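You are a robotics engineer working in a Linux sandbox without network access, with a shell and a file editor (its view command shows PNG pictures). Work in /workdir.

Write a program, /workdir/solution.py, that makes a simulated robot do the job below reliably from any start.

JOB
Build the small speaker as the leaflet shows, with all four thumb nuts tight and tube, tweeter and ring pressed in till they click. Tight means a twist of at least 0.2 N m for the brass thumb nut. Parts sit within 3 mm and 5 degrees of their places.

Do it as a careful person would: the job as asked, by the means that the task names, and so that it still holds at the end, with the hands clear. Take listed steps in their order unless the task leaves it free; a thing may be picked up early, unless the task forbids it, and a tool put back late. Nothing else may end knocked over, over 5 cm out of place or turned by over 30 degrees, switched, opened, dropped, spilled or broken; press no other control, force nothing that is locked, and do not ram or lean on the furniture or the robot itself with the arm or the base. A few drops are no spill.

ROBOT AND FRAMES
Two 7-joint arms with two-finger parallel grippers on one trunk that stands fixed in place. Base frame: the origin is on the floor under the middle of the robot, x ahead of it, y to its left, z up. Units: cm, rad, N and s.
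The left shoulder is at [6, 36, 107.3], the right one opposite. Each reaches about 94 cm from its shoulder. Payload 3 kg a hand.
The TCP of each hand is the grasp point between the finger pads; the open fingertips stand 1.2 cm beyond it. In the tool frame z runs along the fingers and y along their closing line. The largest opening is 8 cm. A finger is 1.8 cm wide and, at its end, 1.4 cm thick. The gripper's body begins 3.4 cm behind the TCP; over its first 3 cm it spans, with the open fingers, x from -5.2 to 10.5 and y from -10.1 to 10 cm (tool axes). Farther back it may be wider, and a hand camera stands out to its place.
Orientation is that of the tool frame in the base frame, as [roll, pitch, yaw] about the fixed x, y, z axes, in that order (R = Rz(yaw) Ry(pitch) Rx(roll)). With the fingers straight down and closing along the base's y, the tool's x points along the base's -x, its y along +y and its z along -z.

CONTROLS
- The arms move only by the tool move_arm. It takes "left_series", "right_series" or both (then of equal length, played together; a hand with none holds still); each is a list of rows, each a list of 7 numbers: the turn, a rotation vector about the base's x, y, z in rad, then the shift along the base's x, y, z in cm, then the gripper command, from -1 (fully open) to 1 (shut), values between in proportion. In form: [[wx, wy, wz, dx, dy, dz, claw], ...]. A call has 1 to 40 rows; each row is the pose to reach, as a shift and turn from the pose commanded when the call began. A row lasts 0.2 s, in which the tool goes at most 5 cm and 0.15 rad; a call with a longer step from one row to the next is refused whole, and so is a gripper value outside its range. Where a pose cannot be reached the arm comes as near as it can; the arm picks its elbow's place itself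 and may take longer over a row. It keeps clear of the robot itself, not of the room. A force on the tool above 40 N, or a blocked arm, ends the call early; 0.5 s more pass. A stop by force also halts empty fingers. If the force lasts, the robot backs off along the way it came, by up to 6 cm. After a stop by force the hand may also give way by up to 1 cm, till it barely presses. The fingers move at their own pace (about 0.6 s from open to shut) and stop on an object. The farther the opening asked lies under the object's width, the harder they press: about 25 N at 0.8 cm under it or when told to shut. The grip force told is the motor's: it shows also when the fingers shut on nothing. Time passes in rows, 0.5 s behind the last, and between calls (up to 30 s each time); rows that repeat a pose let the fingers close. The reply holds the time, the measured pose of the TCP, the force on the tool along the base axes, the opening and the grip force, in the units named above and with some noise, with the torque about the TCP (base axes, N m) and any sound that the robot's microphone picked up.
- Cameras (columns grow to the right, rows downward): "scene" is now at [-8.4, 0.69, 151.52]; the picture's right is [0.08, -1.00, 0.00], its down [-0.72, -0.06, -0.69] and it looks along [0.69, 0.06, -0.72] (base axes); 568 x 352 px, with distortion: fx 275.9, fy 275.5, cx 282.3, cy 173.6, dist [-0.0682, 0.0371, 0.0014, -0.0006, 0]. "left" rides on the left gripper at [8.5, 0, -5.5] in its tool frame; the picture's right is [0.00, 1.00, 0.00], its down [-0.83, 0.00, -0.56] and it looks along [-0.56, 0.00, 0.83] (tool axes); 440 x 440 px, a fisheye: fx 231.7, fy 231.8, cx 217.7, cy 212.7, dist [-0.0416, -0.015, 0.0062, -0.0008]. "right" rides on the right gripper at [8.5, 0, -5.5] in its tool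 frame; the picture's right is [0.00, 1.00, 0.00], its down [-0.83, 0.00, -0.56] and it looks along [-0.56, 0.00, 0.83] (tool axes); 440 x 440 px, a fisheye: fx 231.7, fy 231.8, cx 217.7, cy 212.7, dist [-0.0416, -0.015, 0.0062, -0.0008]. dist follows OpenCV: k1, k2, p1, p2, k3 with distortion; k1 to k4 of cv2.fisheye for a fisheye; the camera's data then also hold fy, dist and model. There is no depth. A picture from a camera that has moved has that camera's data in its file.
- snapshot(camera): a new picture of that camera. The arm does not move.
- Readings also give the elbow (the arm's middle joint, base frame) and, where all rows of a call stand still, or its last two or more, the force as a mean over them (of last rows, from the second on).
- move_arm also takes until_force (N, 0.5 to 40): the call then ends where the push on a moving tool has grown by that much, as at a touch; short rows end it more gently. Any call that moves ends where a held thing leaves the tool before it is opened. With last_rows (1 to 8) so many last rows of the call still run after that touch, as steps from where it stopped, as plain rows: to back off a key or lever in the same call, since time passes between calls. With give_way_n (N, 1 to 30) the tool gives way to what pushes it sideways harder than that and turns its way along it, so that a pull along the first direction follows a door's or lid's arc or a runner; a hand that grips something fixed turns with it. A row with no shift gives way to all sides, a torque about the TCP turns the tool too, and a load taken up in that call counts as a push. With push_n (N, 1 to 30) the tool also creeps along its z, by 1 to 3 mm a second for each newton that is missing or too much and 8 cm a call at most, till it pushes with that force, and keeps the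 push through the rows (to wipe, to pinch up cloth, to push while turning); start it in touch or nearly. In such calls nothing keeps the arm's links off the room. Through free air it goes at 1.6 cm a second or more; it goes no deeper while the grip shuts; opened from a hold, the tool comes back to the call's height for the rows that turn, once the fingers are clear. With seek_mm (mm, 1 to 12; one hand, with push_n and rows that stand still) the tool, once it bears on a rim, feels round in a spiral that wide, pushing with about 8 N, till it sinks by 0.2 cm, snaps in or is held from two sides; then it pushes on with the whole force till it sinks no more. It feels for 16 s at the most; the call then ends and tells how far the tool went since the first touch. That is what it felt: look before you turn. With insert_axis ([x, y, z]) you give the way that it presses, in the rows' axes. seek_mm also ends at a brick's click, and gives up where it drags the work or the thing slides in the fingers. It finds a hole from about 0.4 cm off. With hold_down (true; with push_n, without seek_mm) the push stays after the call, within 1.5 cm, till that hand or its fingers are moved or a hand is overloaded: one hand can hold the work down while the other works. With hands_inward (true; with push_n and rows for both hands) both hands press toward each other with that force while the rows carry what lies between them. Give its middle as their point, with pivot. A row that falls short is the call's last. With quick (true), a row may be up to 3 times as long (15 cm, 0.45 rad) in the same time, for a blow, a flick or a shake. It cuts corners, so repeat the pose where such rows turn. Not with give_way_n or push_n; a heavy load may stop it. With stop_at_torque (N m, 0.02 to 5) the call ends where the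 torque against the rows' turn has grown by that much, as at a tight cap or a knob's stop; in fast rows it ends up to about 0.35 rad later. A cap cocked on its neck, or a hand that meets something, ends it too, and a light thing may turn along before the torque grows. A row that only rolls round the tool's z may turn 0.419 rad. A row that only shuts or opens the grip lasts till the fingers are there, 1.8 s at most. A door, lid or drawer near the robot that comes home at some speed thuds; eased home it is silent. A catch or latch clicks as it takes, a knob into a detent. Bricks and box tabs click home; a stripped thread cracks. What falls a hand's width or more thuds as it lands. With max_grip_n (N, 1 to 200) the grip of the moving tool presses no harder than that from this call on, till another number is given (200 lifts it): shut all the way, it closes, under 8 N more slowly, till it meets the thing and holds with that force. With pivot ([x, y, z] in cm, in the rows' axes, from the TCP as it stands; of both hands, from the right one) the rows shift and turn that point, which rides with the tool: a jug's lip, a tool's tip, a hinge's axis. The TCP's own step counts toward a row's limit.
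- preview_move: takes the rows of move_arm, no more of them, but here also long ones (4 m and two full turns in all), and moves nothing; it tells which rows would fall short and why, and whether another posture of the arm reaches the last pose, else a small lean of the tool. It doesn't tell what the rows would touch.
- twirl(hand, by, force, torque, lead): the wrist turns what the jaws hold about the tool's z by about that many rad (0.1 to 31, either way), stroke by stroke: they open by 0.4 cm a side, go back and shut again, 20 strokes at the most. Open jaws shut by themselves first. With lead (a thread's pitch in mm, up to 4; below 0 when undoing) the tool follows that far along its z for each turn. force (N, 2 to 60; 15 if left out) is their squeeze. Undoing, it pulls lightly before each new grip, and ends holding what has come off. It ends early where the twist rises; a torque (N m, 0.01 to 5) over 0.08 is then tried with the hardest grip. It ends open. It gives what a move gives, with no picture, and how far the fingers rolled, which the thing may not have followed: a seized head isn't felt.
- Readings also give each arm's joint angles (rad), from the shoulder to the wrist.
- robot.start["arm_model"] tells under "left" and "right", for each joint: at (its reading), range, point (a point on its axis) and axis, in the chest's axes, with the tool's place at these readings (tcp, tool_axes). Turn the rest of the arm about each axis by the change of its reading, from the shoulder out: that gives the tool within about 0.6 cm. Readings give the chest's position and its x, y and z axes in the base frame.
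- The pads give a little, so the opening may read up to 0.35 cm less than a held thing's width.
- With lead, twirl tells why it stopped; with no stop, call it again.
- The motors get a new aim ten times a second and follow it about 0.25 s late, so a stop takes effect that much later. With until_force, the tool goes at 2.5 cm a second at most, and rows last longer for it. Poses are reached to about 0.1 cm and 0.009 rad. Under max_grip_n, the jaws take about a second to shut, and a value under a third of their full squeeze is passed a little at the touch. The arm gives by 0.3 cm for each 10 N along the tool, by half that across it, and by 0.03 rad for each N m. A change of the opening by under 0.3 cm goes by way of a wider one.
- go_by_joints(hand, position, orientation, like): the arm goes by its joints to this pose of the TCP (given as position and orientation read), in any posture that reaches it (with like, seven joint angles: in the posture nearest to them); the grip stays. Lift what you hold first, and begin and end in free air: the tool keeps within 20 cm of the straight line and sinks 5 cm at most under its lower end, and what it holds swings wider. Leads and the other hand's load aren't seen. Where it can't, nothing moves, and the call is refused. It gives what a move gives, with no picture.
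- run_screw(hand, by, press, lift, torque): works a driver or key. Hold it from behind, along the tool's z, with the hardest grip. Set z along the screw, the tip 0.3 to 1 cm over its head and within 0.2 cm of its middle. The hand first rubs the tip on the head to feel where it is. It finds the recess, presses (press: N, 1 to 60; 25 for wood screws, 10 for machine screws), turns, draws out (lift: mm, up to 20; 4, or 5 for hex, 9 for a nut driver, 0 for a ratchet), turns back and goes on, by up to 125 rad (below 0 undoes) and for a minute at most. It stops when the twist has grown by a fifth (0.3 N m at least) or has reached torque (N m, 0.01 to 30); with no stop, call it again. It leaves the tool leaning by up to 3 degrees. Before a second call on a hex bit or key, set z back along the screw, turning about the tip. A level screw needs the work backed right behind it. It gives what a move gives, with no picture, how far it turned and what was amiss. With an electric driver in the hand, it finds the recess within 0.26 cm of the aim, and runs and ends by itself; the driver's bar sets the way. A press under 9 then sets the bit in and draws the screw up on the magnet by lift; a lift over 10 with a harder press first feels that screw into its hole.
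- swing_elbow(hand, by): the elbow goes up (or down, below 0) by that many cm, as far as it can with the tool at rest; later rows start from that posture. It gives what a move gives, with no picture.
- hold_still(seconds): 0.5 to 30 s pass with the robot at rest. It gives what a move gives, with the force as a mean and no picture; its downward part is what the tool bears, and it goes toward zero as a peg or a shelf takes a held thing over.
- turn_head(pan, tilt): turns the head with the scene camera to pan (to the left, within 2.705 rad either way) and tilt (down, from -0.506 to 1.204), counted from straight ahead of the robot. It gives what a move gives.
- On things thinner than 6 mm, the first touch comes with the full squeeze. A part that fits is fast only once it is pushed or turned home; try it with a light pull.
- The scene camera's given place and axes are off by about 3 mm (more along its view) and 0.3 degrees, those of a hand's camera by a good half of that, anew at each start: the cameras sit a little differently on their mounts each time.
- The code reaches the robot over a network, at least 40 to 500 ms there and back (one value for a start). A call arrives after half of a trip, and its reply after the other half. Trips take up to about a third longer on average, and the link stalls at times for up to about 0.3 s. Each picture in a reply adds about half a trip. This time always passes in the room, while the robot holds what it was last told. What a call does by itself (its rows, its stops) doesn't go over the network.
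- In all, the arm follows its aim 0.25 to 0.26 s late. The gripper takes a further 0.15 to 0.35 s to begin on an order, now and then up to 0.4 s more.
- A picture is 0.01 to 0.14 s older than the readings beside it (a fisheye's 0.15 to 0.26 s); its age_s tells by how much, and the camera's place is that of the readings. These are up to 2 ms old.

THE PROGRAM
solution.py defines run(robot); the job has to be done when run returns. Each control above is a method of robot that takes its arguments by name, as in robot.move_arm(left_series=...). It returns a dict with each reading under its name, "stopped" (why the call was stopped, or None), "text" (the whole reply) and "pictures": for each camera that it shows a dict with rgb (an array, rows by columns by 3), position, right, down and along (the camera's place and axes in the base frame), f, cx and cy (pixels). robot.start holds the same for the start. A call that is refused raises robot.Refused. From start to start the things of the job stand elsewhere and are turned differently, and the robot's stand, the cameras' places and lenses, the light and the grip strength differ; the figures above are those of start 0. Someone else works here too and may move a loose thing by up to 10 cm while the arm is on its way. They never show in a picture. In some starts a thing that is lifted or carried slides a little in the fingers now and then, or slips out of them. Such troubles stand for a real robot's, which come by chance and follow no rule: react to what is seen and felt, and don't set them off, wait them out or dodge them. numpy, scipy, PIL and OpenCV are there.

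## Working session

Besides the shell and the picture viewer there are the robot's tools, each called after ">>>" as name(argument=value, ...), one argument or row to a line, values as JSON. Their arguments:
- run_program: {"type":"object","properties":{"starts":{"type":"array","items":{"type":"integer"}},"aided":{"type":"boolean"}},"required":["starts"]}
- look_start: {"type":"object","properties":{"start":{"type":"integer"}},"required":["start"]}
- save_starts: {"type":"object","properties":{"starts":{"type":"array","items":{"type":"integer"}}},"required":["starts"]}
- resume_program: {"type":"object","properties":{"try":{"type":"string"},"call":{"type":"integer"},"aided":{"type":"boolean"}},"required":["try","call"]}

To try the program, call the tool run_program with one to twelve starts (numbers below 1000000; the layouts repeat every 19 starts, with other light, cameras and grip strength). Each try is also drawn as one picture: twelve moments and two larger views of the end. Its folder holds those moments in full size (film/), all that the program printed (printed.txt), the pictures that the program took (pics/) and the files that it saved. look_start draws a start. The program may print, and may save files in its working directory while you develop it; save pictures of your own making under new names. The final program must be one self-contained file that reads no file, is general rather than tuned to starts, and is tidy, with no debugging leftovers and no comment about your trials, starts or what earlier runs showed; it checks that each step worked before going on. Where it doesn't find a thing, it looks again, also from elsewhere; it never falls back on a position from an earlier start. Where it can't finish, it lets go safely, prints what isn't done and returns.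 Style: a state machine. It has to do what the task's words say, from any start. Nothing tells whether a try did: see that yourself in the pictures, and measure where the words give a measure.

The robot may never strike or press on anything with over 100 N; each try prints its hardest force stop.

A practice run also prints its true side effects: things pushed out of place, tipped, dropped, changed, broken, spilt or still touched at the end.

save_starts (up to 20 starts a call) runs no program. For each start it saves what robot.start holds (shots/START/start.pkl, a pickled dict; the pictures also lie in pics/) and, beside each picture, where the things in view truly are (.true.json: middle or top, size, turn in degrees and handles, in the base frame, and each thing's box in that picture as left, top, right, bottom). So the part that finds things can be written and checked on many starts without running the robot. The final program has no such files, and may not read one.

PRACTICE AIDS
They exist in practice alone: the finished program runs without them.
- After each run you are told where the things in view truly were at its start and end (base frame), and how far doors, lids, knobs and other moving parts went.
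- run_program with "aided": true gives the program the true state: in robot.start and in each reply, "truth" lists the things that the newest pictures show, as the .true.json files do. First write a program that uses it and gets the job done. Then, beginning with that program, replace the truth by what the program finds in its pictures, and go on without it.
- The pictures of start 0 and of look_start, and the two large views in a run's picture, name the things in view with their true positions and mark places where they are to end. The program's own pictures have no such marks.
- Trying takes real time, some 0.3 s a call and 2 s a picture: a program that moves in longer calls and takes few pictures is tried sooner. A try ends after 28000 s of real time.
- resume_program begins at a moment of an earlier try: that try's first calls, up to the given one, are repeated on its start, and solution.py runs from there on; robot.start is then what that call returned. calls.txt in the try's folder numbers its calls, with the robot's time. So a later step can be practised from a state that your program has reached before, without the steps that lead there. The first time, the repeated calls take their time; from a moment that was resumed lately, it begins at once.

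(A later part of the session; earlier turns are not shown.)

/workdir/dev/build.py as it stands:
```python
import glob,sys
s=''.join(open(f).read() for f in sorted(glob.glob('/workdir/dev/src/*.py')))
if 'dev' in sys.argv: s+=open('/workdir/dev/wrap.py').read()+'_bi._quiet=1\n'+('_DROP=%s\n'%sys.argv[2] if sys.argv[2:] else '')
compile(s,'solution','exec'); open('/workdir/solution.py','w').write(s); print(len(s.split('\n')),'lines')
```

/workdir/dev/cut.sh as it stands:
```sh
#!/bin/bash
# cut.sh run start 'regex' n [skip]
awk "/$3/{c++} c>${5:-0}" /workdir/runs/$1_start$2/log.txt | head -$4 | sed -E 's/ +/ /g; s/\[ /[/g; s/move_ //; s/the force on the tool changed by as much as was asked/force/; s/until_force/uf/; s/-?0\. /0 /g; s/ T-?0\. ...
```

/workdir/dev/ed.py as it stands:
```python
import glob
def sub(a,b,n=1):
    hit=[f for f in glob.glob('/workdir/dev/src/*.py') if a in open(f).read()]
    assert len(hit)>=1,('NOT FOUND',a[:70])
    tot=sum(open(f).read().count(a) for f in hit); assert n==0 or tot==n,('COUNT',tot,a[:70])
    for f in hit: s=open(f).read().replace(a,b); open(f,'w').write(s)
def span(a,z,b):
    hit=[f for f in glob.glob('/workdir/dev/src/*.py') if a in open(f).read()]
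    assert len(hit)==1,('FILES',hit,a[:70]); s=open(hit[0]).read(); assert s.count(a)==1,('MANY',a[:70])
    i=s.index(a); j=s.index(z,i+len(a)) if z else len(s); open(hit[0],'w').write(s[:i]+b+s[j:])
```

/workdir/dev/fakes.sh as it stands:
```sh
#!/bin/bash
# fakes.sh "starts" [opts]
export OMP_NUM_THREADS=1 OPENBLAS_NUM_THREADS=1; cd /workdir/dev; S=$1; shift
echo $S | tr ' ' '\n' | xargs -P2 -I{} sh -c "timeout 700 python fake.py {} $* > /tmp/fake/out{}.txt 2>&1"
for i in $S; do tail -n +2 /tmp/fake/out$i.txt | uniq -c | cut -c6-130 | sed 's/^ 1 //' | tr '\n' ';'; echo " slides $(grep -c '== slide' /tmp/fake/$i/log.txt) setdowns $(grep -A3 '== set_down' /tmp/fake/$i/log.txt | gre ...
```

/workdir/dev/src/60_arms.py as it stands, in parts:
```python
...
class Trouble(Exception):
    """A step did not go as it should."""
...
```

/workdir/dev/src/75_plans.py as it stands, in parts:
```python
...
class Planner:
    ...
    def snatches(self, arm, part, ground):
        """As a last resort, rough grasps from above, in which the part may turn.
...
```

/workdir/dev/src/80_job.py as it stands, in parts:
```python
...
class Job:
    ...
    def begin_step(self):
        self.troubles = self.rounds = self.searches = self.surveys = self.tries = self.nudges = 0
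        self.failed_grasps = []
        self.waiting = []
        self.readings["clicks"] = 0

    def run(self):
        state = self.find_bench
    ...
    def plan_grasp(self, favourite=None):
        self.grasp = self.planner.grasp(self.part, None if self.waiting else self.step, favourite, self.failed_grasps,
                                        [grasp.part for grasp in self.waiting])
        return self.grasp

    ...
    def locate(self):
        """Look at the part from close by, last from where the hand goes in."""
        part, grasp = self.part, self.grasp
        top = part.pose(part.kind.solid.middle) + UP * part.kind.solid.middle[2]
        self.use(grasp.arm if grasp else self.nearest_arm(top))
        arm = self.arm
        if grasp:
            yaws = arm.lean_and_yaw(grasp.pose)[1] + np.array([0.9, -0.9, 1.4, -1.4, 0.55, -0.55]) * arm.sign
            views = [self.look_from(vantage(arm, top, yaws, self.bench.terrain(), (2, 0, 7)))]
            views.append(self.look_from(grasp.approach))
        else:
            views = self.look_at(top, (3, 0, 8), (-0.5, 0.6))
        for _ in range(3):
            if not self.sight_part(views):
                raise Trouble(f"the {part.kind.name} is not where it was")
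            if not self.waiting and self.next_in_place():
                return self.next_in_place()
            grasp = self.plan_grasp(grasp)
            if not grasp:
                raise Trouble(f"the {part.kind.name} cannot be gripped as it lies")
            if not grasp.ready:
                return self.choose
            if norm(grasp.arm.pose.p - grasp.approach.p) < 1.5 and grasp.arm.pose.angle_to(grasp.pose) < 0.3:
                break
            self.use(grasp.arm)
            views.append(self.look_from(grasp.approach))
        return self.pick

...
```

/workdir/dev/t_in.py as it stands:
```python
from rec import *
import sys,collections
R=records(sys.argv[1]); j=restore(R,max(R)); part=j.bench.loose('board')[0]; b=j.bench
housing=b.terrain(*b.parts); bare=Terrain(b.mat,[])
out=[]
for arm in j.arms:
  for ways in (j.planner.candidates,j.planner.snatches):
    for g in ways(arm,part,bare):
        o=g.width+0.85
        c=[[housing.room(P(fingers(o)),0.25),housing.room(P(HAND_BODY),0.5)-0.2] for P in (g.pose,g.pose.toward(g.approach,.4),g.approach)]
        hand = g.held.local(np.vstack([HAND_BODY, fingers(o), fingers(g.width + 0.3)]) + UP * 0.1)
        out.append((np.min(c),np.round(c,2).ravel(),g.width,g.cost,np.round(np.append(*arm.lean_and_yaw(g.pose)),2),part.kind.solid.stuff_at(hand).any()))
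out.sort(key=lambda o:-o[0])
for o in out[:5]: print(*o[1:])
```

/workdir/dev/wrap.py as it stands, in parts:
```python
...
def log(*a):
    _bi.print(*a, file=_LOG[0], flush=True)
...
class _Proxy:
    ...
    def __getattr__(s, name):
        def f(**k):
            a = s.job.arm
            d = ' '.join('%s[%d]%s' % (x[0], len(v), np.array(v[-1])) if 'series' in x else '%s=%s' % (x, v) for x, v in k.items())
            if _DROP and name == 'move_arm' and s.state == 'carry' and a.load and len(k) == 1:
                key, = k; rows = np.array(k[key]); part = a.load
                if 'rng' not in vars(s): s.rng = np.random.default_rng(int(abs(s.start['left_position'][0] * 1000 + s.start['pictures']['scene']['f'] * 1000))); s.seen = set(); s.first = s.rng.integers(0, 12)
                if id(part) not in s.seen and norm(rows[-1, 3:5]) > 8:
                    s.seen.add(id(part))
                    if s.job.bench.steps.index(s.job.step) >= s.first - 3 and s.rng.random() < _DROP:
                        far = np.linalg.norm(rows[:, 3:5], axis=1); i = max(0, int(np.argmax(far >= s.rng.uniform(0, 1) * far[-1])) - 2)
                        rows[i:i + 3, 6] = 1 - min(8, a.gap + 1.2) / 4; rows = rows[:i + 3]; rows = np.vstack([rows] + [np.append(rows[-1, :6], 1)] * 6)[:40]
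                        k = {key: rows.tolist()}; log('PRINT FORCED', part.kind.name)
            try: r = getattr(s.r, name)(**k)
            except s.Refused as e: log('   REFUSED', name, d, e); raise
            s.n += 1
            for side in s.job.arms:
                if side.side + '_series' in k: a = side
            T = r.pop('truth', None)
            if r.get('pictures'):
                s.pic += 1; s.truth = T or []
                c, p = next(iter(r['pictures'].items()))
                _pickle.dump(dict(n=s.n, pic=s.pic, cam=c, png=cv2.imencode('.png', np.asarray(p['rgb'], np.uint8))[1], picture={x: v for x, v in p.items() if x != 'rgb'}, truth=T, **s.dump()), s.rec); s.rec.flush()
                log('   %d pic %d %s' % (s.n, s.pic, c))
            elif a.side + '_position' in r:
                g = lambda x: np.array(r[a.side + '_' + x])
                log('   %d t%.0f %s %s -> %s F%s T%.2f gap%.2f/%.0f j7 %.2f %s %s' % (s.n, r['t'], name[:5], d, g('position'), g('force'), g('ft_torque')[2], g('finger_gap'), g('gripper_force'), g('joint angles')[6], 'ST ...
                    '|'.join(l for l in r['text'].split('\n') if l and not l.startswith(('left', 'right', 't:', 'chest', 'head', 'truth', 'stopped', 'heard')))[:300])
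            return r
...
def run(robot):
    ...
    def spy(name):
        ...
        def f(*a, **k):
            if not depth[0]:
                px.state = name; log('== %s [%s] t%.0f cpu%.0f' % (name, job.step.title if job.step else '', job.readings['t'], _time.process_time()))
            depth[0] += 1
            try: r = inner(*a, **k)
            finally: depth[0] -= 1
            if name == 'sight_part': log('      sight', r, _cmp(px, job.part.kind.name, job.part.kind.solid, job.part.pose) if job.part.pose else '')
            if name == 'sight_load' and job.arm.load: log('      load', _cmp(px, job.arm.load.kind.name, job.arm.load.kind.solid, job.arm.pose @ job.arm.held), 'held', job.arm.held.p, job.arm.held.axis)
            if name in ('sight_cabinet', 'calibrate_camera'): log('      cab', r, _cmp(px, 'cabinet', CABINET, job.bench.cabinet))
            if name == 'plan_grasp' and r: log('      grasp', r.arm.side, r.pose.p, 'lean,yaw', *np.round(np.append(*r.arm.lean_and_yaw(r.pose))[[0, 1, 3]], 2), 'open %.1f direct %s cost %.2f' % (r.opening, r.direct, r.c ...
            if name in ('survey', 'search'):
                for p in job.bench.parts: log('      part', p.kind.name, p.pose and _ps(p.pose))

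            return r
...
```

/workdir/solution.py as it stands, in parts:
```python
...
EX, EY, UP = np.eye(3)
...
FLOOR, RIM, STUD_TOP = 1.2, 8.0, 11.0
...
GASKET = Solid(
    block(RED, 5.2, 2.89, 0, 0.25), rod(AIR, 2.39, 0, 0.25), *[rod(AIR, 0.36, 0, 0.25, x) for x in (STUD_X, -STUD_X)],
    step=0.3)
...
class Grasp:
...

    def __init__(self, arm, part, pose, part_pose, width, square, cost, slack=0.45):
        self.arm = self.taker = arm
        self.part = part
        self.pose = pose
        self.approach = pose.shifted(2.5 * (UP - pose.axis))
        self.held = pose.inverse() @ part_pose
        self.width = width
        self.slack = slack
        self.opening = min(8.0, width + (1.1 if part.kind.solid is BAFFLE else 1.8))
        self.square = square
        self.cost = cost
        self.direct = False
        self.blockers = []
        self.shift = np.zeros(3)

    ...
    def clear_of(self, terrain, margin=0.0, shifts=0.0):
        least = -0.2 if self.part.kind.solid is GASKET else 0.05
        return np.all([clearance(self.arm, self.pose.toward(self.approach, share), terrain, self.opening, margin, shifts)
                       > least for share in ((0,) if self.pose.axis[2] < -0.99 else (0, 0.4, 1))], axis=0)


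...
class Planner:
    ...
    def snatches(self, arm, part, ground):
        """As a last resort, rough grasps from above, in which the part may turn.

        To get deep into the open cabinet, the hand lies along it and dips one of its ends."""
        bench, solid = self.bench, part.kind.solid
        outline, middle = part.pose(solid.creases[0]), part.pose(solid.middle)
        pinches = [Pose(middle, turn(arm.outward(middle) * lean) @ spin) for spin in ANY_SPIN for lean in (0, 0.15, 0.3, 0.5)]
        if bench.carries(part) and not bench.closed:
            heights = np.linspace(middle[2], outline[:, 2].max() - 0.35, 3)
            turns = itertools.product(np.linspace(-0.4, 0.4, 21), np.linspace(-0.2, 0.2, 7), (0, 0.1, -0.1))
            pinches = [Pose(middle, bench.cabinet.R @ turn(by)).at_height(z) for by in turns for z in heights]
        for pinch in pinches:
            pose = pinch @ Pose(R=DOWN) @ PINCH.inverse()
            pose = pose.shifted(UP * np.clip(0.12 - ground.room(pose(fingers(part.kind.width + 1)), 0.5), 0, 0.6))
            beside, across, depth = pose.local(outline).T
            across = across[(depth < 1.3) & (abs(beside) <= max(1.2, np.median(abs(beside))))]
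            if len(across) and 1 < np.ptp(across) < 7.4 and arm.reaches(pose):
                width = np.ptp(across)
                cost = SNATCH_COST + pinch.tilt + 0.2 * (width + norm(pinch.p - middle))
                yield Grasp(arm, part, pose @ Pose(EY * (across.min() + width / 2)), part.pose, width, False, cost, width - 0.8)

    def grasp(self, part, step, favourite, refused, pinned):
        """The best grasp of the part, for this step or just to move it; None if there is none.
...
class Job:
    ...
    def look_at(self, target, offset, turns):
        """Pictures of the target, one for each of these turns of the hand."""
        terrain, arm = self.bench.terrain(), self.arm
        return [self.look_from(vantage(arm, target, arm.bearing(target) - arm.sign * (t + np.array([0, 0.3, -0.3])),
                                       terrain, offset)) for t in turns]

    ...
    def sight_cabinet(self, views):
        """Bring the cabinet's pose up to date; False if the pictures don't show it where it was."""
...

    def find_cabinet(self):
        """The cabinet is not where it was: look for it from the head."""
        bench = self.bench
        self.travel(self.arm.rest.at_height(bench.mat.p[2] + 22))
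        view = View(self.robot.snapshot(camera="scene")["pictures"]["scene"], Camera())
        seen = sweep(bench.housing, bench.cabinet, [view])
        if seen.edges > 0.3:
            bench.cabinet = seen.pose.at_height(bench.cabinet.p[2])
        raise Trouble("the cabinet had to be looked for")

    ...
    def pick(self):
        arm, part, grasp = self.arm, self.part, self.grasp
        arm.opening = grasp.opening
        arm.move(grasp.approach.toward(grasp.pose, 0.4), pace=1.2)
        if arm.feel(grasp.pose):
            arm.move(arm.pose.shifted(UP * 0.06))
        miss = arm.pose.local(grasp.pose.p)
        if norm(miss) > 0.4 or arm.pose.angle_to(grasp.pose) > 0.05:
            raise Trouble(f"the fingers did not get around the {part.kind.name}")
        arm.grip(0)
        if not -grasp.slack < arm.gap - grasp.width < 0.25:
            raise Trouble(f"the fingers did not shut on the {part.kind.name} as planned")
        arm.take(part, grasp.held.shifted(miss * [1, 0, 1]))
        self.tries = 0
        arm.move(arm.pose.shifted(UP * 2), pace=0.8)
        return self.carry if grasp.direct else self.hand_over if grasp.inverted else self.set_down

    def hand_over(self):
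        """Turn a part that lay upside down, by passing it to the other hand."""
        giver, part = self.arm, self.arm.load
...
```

```bash
cd /workdir/dev; cat > e.py <<'E'
from ed import *
sub("width, square, cost, slack=0.45):","width, square, cost, rough=False):")
sub("        self.slack = slack\n","        self.rough = rough\n")
sub("False, cost, width - 0.8)","False, cost, rough=True)")
sub("if not -grasp.slack < arm.gap - grasp.width < 0.25:","if not (0.8 if grasp.rough else grasp.width - 0.45) < arm.gap < grasp.width + 0.25:")
sub("least = -0.2 if self.part.kind.solid is GASKET else 0.05","least = -0.2 if self.rough or self.part.kind.solid is GASKET else 0.05")
E
python e.py; python build.py dev; echo "_stop_after(1)" >> ../solution.py
```

```text
2194 lines
```

>>> resume_program(
  try="026_start28",
  call=52,
  aided=true,
)

```text
start 28: the program ran to its end; ended at 525 s after 132 calls; force stops 0; side effects: none; picture: runs/029_start28/film.png
truly, at the start (base frame, cm): open speaker cabinet middle [71.5, -7.7, 79.3], turned -90.0 degrees; crossover board middle [57.9, 22.9, 74.7], turned 95.0 degrees; speaker baffle middle [54.0, -7.7, 74.9], turned -90.0 degrees; damping pad middle [48.5, 11.6, 75.0], turned 159.0 degrees; fibre gasket middle [72.5, 24.8, 74.6], turned -90.0 degrees; small woofer middle [82.3, 22.8, 76.0], turned 179.0 degrees; damping pad middle [61.8, -27.6, 75.0], turned 19.0 degrees; fibre gasket middle [72.5, -40.2, 74.6], turned -90.0 degrees; small woofer middle [76.7, -31.0, 76.0], turned -109.0 degrees; brass thumb nut middle [63.7, 34.6, 73.7], turned 30.0 degrees; brass thumb nut middle [52.8, 34.7, 73.7], turned 131.0 degrees; brass thumb nut middle [59.2, -39.4, 74.5], turned 80.0 degrees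; brass thumb nut middle [48.0, -31.4, 74.5], turned 149.0 degrees; dome tweeter middle [63.4, -49.6, 74.8], turned 15.0 degrees; waveguide ring middle [47.8, -42.0, 74.4], turned -84.0 degrees; bass tube middle [60.8, 12.6, 76.0], turned 147.0 degrees
truly, at the end (base frame, cm): open speaker cabinet middle [70.9, -6.0, 79.3], turned -96.0 degrees; crossover board middle [70.7, -1.1, 76.1], turned 13.0 degrees; speaker baffle middle [54.0, -7.7, 74.9], turned -90.0 degrees; damping pad middle [48.5, 11.6, 75.0], turned 159.0 degrees; fibre gasket middle [72.5, 24.8, 74.6], turned -90.0 degrees; small woofer middle [82.3, 22.8, 76.0], turned 179.0 degrees; damping pad middle [61.8, -27.6, 75.0], turned 19.0 degrees; fibre gasket middle [72.5, -40.2, 74.6], turned -90.0 degrees; small woofer middle [76.7, -31.0, 76.0], turned -109.0 degrees; brass thumb nut middle [63.7, 34.6, 73.7], turned 30.0 degrees; brass thumb nut middle [52.8, 34.7, 73.7], turned 131.0 degrees; brass thumb nut middle [59.2, -39.4, 74.5], turned 80.0 degrees; brass thumb nut middle [48.0, -31.4, 74.5], turned 149.0 degrees; dome tweeter middle [63.4, -49.6, 74.8], turned 15.0 degrees; waveguide ring middle [47.8, -42.0, 74.4], turned -84.0 degrees; bass tube middle [60.8, 12.6, 76.0], turned 147.0 degrees
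Not done: board, left pad, right pad, ba
```

```bash
cd /workdir/dev; grep -E "sight |grasp |load |part board|PRINT" ../runs/029_start28/log.txt | uniq | head -8 | sed -E 's/ +/ /g' | cut -c1-150; ./cut.sh 029 28 '== pick' 45
```

```text
 part board None
 part board [70.48 -2.68 76.49] yaw114 tilt149.5
 grasp right [70.77 -4.91 78.34] lean,yaw 0.04 0.13 0.0 open 3.8 direct False cost 23.17 board
 sight True board [70.43 -2.56 76.89] yaw114 tilt179.0 ERR [0.03 0.05 0.07] tilt 180 dyaw 0
 grasp right [70.48 -2.56 77.09] lean,yaw 0.2 0.07 0.0 open 8.0 direct False cost 24.22 board
 sight True board [70.45 -2.56 76.79] yaw114 tilt180.0 ERR [ 0.05 0.04 -0.02] tilt 180 dyaw 0
 grasp right [70.5 -2.59 77.24] lean,yaw 0.16 0.07 0.0 open 8.0 direct False cost 24.04 board
PRINT board: the board slipped out of the fingers
== pick [board] t255 cpu47
 62 t263 r[2][-0.04 0 0 -0.05 0.23 -1.82 -1. ] -> [70.55 -2.87 80.15] F[0.2 0.3 0.6] T0.05 gap7.98/0 j7 -0.08 
 63 t264 r[6][0 0 0 -0.09 0.24 -2.97 -1. ] uf=4 -> [70.53 -2.6 77.24] F[0.4 -1. 1.2] gap7.98/0 j7 -0.09 
 64 t266 r[1][0 0 0 0 0 0 1.] -> [70.45 -2.66 77.25] F[0.3 -0.3 0 ] T0.38 gap6.21/30 j7 -0.09 
 65 t267 r[3][0 0 0.01 -0.06 -0.07 2.01 1. ] -> [70.56 -2.87 78.85] F[0.5 -4.9 1. ] T0.05 gap4.50/0 j7 -0.09 STOP stopped in row 3 (right hand): the held thing left the tool; the commanded p
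PRINT board: the board slipped out of the fingers
== recover [board] t267 cpu47
 66 t270 r[1][0 0 0 0 0 0 -0.32] max_grip_n=200 -> [70.63 -2.95 78.88] F[-1. -0.4 -0.2] gap5.28/0 j7 -0.09 
 67 t271 r[4][0 0 0 0.07 -0.08 3.03 -0.32] -> [70.65 -2.78 81.81] F[0.3 -0.6 -0.3] gap5.28/0 j7 -0.08 
== choose [board] t271 cpu47
== search [board] t271 cpu47
 68 t273 r[8][-0.16 -0.06 -0.04 4.92 -0.13 9.11 -1. ] -> [75.48 -2.85 90.93] F[-0.3 -0.3 0.3] T-0.05 gap7.99/0 j7 0.13 
 69 pic 29 right
 70 t277 r[13][0 0 1.2 -3.04 4.69 0.01 -1. ] -> [72.54 1.71 90.96] F[0.7 -0.1 0 ] T-0.06 gap7.99/0 j7 -0.97 
 71 pic 30 right
 cab False cabinet [71.5 -7.67 73.76] yaw0 tilt0.0 ERR [0.6 -1.67 -0.04] tilt 0 dyaw 6
 part board [70.63 -0.99 76.94] yaw-77 tilt172.6
 part pad [48.5 11.64 73.64] yaw69 tilt1.3
 part pad [61.89 -27.54 73.63] yaw109 tilt3.6
 part baffle [53.99 -7.67 74.43] yaw0 tilt0.0
 part gasket [72.49 24.82 74.42] yaw-0 tilt0.8
 part gasket [72.46 -40.21 74.45] yaw-0 tilt0.2
 part woofer [76.69 -31.06 73.81] yaw161 tilt0.5
 part woofer [82.29 22.8 73.71] yaw89 tilt0.4
 part nut [63.56 34.76 72.88] yaw-0 tilt3.8
 part nut [52.7 34.86 72.73] yaw0 tilt2.1
 part nut [59.27 -39.34 73.61] yaw-0 tilt4.8
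 part nut [47.81 -31.44 73.72] yaw-0 tilt7.4
 part tube [60.83 12.57 73.69] yaw0 tilt2.2
 part tweeter [63.7 -49.75 72.84] yaw0 tilt7.5
 part ring [47.74 -41.98 73.79] yaw0 tilt3.1
== choose [board] t277 cpu50
== locate [board] t277 cpu57
 72 t290 r[11][0 0 -0.88 1.01 -1.97 -6.01 -1. ] -> [73.51 -0.2 84.95] F[0.3 0.8 0.3] gap7.99/0 j7 -0.16 
 73 pic 31 right
 74 t292 r[6][0 0 0.5 -0.77 1.26 2.61 -1. ] -> [72.77 1.1 87.54] F[-0.7 -0.4 -0.3] gap7.99/0 j7 -0.64 
 75 t294 r[6][0 0 0 0 -0.01 -2.61 -1. ] uf=4 -> [72.79 1.05 84.89] F[-0.4 -0.1 -0.2] gap7.99/0 j7 -0.64 
 76 pic 32 right
 sight True board [70.63 -0.99 76.98] yaw103 tilt172.4 ERR [-0.06 -0.01 -0.03] tilt 173 dyaw 0
PRINT board: the board cannot be gripped as it lies
== recover [board] t294 cpu67
 77 t304 r[3][0 0 0 0.04 0.01 2.95 -1. ] -> [72.76 1.06 87.92] F[0.3 0.2 -0.4] gap7.99/0 j7 -0.64 
== choose [board] t304 cpu67
== locate [board] t304 cpu74
 78 t314 r[8][0 0 -0.5 0.73 -1.29 -2.91 -1. ] -> [73.51 -0.3 84.99] F[0.1 0.1 -0.7] gap7.99/0 j7 -0.17 
```

```bash
cd /workdir/dev; cat > e.py <<'E'
from ed import *
sub('''    def find_cabinet(self):
''','''    def review_cabinet(self):
        """Make sure that the cabinet has not been pushed."""
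        views = self.look_at(self.bench.cabinet(UP * RIM), (5, 0, 16), [0])
        return self.choose if self.sight_cabinet(views) else self.find_cabinet

    def find_cabinet(self):
''')
sub('''else self.set_down
        return self.choose

    def finish''','''else self.set_down
        return self.review_cabinet if self.troubles > 1 else self.choose

    def finish''')
s=open('wrap.py').read()
s=s.replace("for p in job.bench.parts: log(","for p in job.bench.parts if name == 'survey' else [job.part]: log(")
open('wrap.py','w').write(s)
E
python e.py; python build.py dev; echo "_stop_after(1)" >> ../solution.py
```

```text
2199 lines
```

>>> resume_program(
  try="026_start31",
  call=60,
  aided=true,
)

```text
start 31: the program ran to its end; ended at 394 s after 116 calls; force stops 0; side effects: none; picture: runs/030_start31/film.png
truly, at the start (base frame, cm): open speaker cabinet middle [81.5, 2.3, 79.3], turned -90.0 degrees; crossover board middle [69.0, 37.5, 74.7], turned -70.0 degrees; speaker baffle middle [64.0, 2.3, 74.9], turned -90.0 degrees; damping pad middle [69.2, 22.6, 75.0], turned 67.0 degrees; fibre gasket middle [82.5, 34.8, 74.6], turned -90.0 degrees; small woofer middle [83.0, 23.8, 76.0], turned -87.0 degrees; damping pad middle [75.6, -16.4, 75.0], turned -89.0 degrees; fibre gasket middle [82.5, -30.2, 74.6], turned -90.0 degrees; small woofer middle [86.3, -20.7, 76.0], turned -2.0 degrees; brass thumb nut middle [60.3, 36.5, 74.5], turned -66.0 degrees; brass thumb nut middle [57.4, 44.3, 73.7], turned 50.0 degrees; brass thumb nut middle [62.3, -22.3, 74.5], turned 77.0 degrees; brass thumb nut middle [55.8, -26.5, 74.1], turned -55.0 degrees; dome tweeter middle [63.2, -39.0, 74.8], turned 132.0 degrees; waveguide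 ring middle [70.5, -40.8, 73.6], turned -86.0 degrees; bass tube middle [77.9, 44.8, 75.2], turned -164.0 degrees
truly, at the end (base frame, cm): open speaker cabinet middle [77.3, 4.2, 79.3], turned -90.0 degrees; crossover board middle [77.3, 4.2, 76.3], turned 90.0 degrees; speaker baffle middle [64.0, 2.3, 74.9], turned -90.0 degrees; damping pad middle [68.5, 23.4, 75.0], turned 72.0 degrees; fibre gasket middle [82.5, 34.8, 74.6], turned -90.0 degrees; small woofer middle [83.0, 23.8, 76.0], turned -87.0 degrees; damping pad middle [70.1, -28.3, 75.0], turned 180.0 degrees; fibre gasket middle [82.5, -30.2, 74.6], turned -90.0 degrees; small woofer middle [86.3, -20.7, 76.0], turned -2.0 degrees; brass thumb nut middle [60.3, 36.5, 74.5], turned -66.0 degrees; brass thumb nut middle [57.4, 44.3, 73.7], turned 50.0 degrees; brass thumb nut middle [62.3, -22.3, 74.5], turned 77.0 degrees; brass thumb nut middle [55.8, -26.5, 74.1], turned -55.0 degrees; dome tweeter middle [63.2, -39.0, 74.8], turned 132.0 degrees; waveguide ring middle [70.5, -40.8, 73.6], turned -86.0 degrees; bass tube middle [77.9, 44.8, 75.2], turned -164.0 degrees
Not done: left pad, right pad, baffle, r
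```

```bash
cd /workdir/dev; grep -E "sight |grasp |load |part board|PRINT" ../runs/030_start31/log.txt | uniq | head -18 | sed -E 's/ +/ /g' | cut -c1-150; W=260 ./cut.sh 030 31 '== hand_over' 22
```

```text
 part board [73.8 24.91 75.91] yaw-66 tilt164.2
 grasp left [73.8 24.8 76.61] lean,yaw 0.14 0.04 0.42 open 6.6 direct False cost 15.39 board SHIFT [-0.01 -5. -0. ] BLOCK ['pad']
 grasp right [ 75.49 -16.61 76.63] lean,yaw 0.25 -0.06 1.59 open 7.6 direct False cost 3.62 pad
 sight True pad [ 75.55 -16.42 73.8 ] yaw1 tilt0.0 ERR [-0.05 -0.02 0.04] tilt 0 dyaw -0
 grasp right [ 75.55 -16.53 76.69] lean,yaw 0.13 0.0 1.58 open 7.6 direct False cost 3.57 pad
 load pad [ 75.6 -16.5 75.83] yaw1 tilt0.1 ERR [ 0. -0.01 -0.03] tilt 0 dyaw -0 held [0.33 0.01 2.9 ] [-0.13 -0. -0.99]
 grasp left [73.8 24.8 76.61] lean,yaw 0.14 0.04 0.42 open 6.6 direct False cost 12.39 board SHIFT [-0.01 -5. -0. ] BLOCK []
 grasp left [73.78 24.86 76.61] lean,yaw 0.06 0.0 0.42 open 7.6 direct False cost 13.35 board
 sight True board [73.85 24.92 75.95] yaw-66 tilt163.8 ERR [-0.01 -0.05 0.07] tilt 164 dyaw -2
 grasp left [73.83 24.87 76.65] lean,yaw 0.07 0.01 0.42 open 7.6 direct False cost 13.15 board
 load board [54.08 -0.59 98.05] yaw-98 tilt94.7 ERR [-0.05 0.03 -0.03] tilt 95 dyaw 7 held [-0.11 0. 0.67] [0.26 0.08 0.96]
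 load board [54.12 -0.65 97.93] yaw-97 tilt94.7 ERR [-0.02 -0.03 -0.04] tilt 95 dyaw 7 held [-0.07 -0.02 2.13] [ 0. 0. -1.]
 grasp left [ 61.06 -16.18 76. ] lean,yaw 0.0 0.0 0.0 open 4.4 direct True cost 1.71 board SHIFT [ 0.44 5.01 -0. ] BLOCK []
 grasp left [ 61.06 -16.18 76. ] lean,yaw 0.0 0.0 0.0 open 4.4 direct True cost 0.53 board
 sight True board [ 61. -16.32 73.8 ] yaw180 tilt0.0 ERR [-0. -0.02 0.02] tilt 0 dyaw -0
 grasp left [ 61. -16.32 76. ] lean,yaw 0.0 -0.0 -0.0 open 4.4 direct True cost 0.34 board
 load board [77.33 4.21 82.52] yaw180 tilt0.2 ERR [ 0.03 0.01 -0.06] tilt 0 dyaw -0 held [-0.09 0. 2.15] [-0. 0. -1.]
PRINT Not done: left pad, right pad, baffle, right gasket, left gasket, left woofer, right woofer, right front nut, right rear nut, left front nut, le
== hand_over [board] t296 cpu34
 73 t301 l[19][-1.61 -0.33 -0.34 -19.75 -24.89 19.38 1. ] -> [53.97 0.08 98.05] F[0 -0.1 -0.6] gap5.72/24 j7 -0.56 
 74 pic 27 left
 load board [54.08 -0.59 98.05] yaw-98 tilt94.7 ERR [-0.05 0.03 -0.03] tilt 95 dyaw 7 held [-0.11 0 0.67] [0.26 0.08 0.96]
 75 t307 r[25][1.46 1.14 -1.36 9.71 30.54 -10.72 -0.1 ] -> [51.82 -9.5 97.35] F[0 0.3 -0.3] gap4.41/0 j7 0.33 
 76 t311 r[14][0 0 0 1.79 6.75 0.57 -0.1 ] uf=4 -> [53.59 -2.66 97.85] F[0.4 0.1 -0.6] gap4.41/0 j7 0.31 
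 77 t313 r[1][0 0 0 0 0 0 1.] -> [53.55 -2.65 97.83] F[-2.4 0.8 2.6] gap2.48/24 j7 0.31 
 78 t314 l[1][0 0 0 0 0 0 -0.73] -> [53.92 0.1 97.97] F[0.4 -0.8 -0.8] gap6.95/0 j7 -0.56 
 79 t317 l[8][0 0 0 -0.08 7.09 -0.01 -0.73] -> [53.92 7.15 98.08] F[-0.5 -0.2 -0.1] gap6.95/0 j7 -0.54 
 80 t320 l[12][1.57 0 0 -11.92 32.89 10 -0.73] -> [41.94 39.96 107.86] F[-0.1 -1.2 -0.3] gap6.95/0 j7 0.36 
== set_down [board] t320 cpu35
 81 pic 28 right
 load board [54.12 -0.65 97.93] yaw-97 tilt94.7 ERR [-0.02 -0.03 -0.04] tilt 95 dyaw 7 held [-0.07 -0.02 2.13] [0 0 -1.]
 82 t327 r[27][-1.46 -1.13 1.36 7.42 -13.54 -18.73 1. ] -> [60.93 -16.26 79.11] F[0.3 -0.7 0.5] gap2.48/24 j7 0.24 
 83 t328 r[4][0 0 0 0 0 -1.6 1. ] uf=4 -> [61.01 -16.31 77.51] F[0.3 0 -0.7] gap2.48/24 j7 0.24 
 84 t330 r[7][0 0 0 -0.01 0.01 -2. 1. ] uf=3 -> [61. -16.17 75.91] F[0.8 -0.5 -0.2] gap2.48/24 j7 0.23 STOP stopped in row 7 (right hand): force; the commanded pose now lies on the row's line, as far along as the tool got 
 85 t332 r[1][0 0 0 0 0 0 0.01] -> [60.99 -16.27 75.92] F[-0.2 -0.3 0 ] gap4.00/0 j7 0.23 
 86 t333 r[4][0 0 0 0.05 -0.04 3.01 0.01] -> [60.96 -16.33 78.89] F[-0.1 -0.4 -0.4] gap4.00/0 j7 0.24 
== choose [board] t333 cpu35
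 grasp left [61.06 -16.18 76. ] lean,yaw 0.0 0.0 0.0 open 4.4 direct True cost 1.71 board SHIFT [0.44 5.01 0 ] BLOCK []
== slide_cabinet [board] t333 cpu36
 87 t338 r[15][-0.01 0 0 -18.99 -23.71 29.08 0.01] -> [42.04 -39.98 107.85] F[0.1 -1.3 -0.3] T-0.05 gap4.00/0 j7 0.07 
```

```bash
cd /workdir/dev; python - <<'E'
s=open('wrap.py').read()
s=s.replace("if s.job.bench.steps.index(s.job.step) >= s.first - 3 and s.rng.random() < _DROP:","if s.rng.random() < _DROP * dict(board=0.3, nut=0.3, pad=0.7, woofer=0.7).get(part.kind.name, 1):")
open('wrap.py','w').write(s)
E
./fakes.sh "0 13"; ./fakes.sh "4 14" move slip; python build.py dev 0.3
```

```text
The speaker is built.;t 929 calls 475 pics 94 cpu 57 mem 255;0 warn [] loose []; slides 3 setdowns nut tube 
The speaker is built.;t 971 calls 497 pics 98 cpu 68 mem 256;13 warn [] loose []; slides 2 setdowns nut nut nut tweeter 
right woofer: the woofer is not where it was;left front nut: the nut slipped out of the fingers;ring: the ring is not where it was; 4 ring: a ring is nowhere to be seen;Not done: ring;t 1153 calls 600 pics 152 cpu 91 mem 257;4 warn [] loose ['waveguide ring']; slides 3 setdowns nut nut 
left woofer: the woofer slipped out of the fingers;10 left woofer: the woofer cannot be gripped as it lies;Not done: left woofer, right woofer, right front nut, right rear nut, left front nut, left rear nut, tube, tweeter, ring;t 442 calls 254 pics 81 cpu 130 mem 254;14 warn [] loose ['small woofer', 'small woofer', 'brass thumb nut', 'brass thumb nut', 'brass thumb nut', 'brass thumb nu; slides 2 setdowns 
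2200 lines
```

```bash
cd /workdir/dev; grep -E "MOVED|SLIP" /tmp/fake/{4,14}/log.txt; grep "cab True" /tmp/fake/4/log.txt | tail -1;  awk '/SLIP/{c=1} c' /tmp/fake/14/log.txt | grep -E "sight|part|cab " | head -4;  sed -i "s/part=j.bench.loose('board')\[0\]/part=j.part/" t_in.py; python t_in.py /tmp/fake/14
```

```text
/tmp/fake/4/log.txt:   !! MOVED small woofer [ 81.3  -16.36  73.8 ]
/tmp/fake/4/log.txt:   !! SLIP brass thumb nut [66.91 14.81 84.48]
/tmp/fake/4/log.txt:   !! MOVED waveguide ring [ 59.54 -30.4   76.25]
/tmp/fake/14/log.txt:   !! MOVED waveguide ring [ 59.82 -27.92  73.8 ]
/tmp/fake/14/log.txt:   !! SLIP small woofer [69.51 15.31 79.29]
      cab True cabinet [71.    4.31 73.81] yaw0 tilt0.0 ERR [-0.01 -0.    0.01] tilt 0 dyaw 0
      cab True cabinet [65.99 -1.67 73.81] yaw-0 tilt0.0 ERR [-0.    0.02  0.02] tilt 0 dyaw -0
      part woofer [64.87 15.13 77.08] yaw1 tilt51.0
      sight True woofer [ 74.97 -19.    73.81] yaw25 tilt0.0 ERR [-0.03 -0.    0.01] tilt 0 dyaw 0
      cab True cabinet [65.99 -1.69 73.81] yaw-0 tilt0.0 ERR [ 0.   -0.    0.02] tilt 0 dyaw -0
[0.28 1.85 2.21 3.53 5.09 5.92] 4.0 3.816929428333229 [ 0.36  0.17 -0.    2.01] True
[0.2  0.63 2.07 2.38 4.87 4.68] 4.0 4.245222794178641 [ 0.47  0.22 -0.   -1.13] True
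[0.2  0.23 2.07 2.1  4.87 4.68] 4.0 4.056578586959882 [ 0.47  0.22 -0.    2.01] True
[0.13 0.38 1.93 1.67 4.62 3.37] 4.0 4.945935362772602 [ 0.59  0.28 -0.   -1.13] True
[0.28 0.07 2.21 2.   5.09 4.88] 4.0 3.7849842983366746 [ 0.36  0.17 -0.   -1.13] True
```

```bash
cd /workdir/dev; cat > e.py <<'E'
from ed import *
sub('''        self.waiting = []
        self.readings["clicks"] = 0
''','''        self.waiting = []
        self.stuck = []
        self.readings["clicks"] = 0
''')
sub("[grasp.part for grasp in self.waiting])","self.stuck + [grasp.part for grasp in self.waiting])")
sub('''            if not grasp:
                raise Trouble(f"the {part.kind.name} cannot''','''            if not grasp:
                self.stuck.append(part)
                raise Trouble(f"the {part.kind.name} cannot''')
E
python e.py; python build.py dev 0.3
```

```text
2202 lines
```

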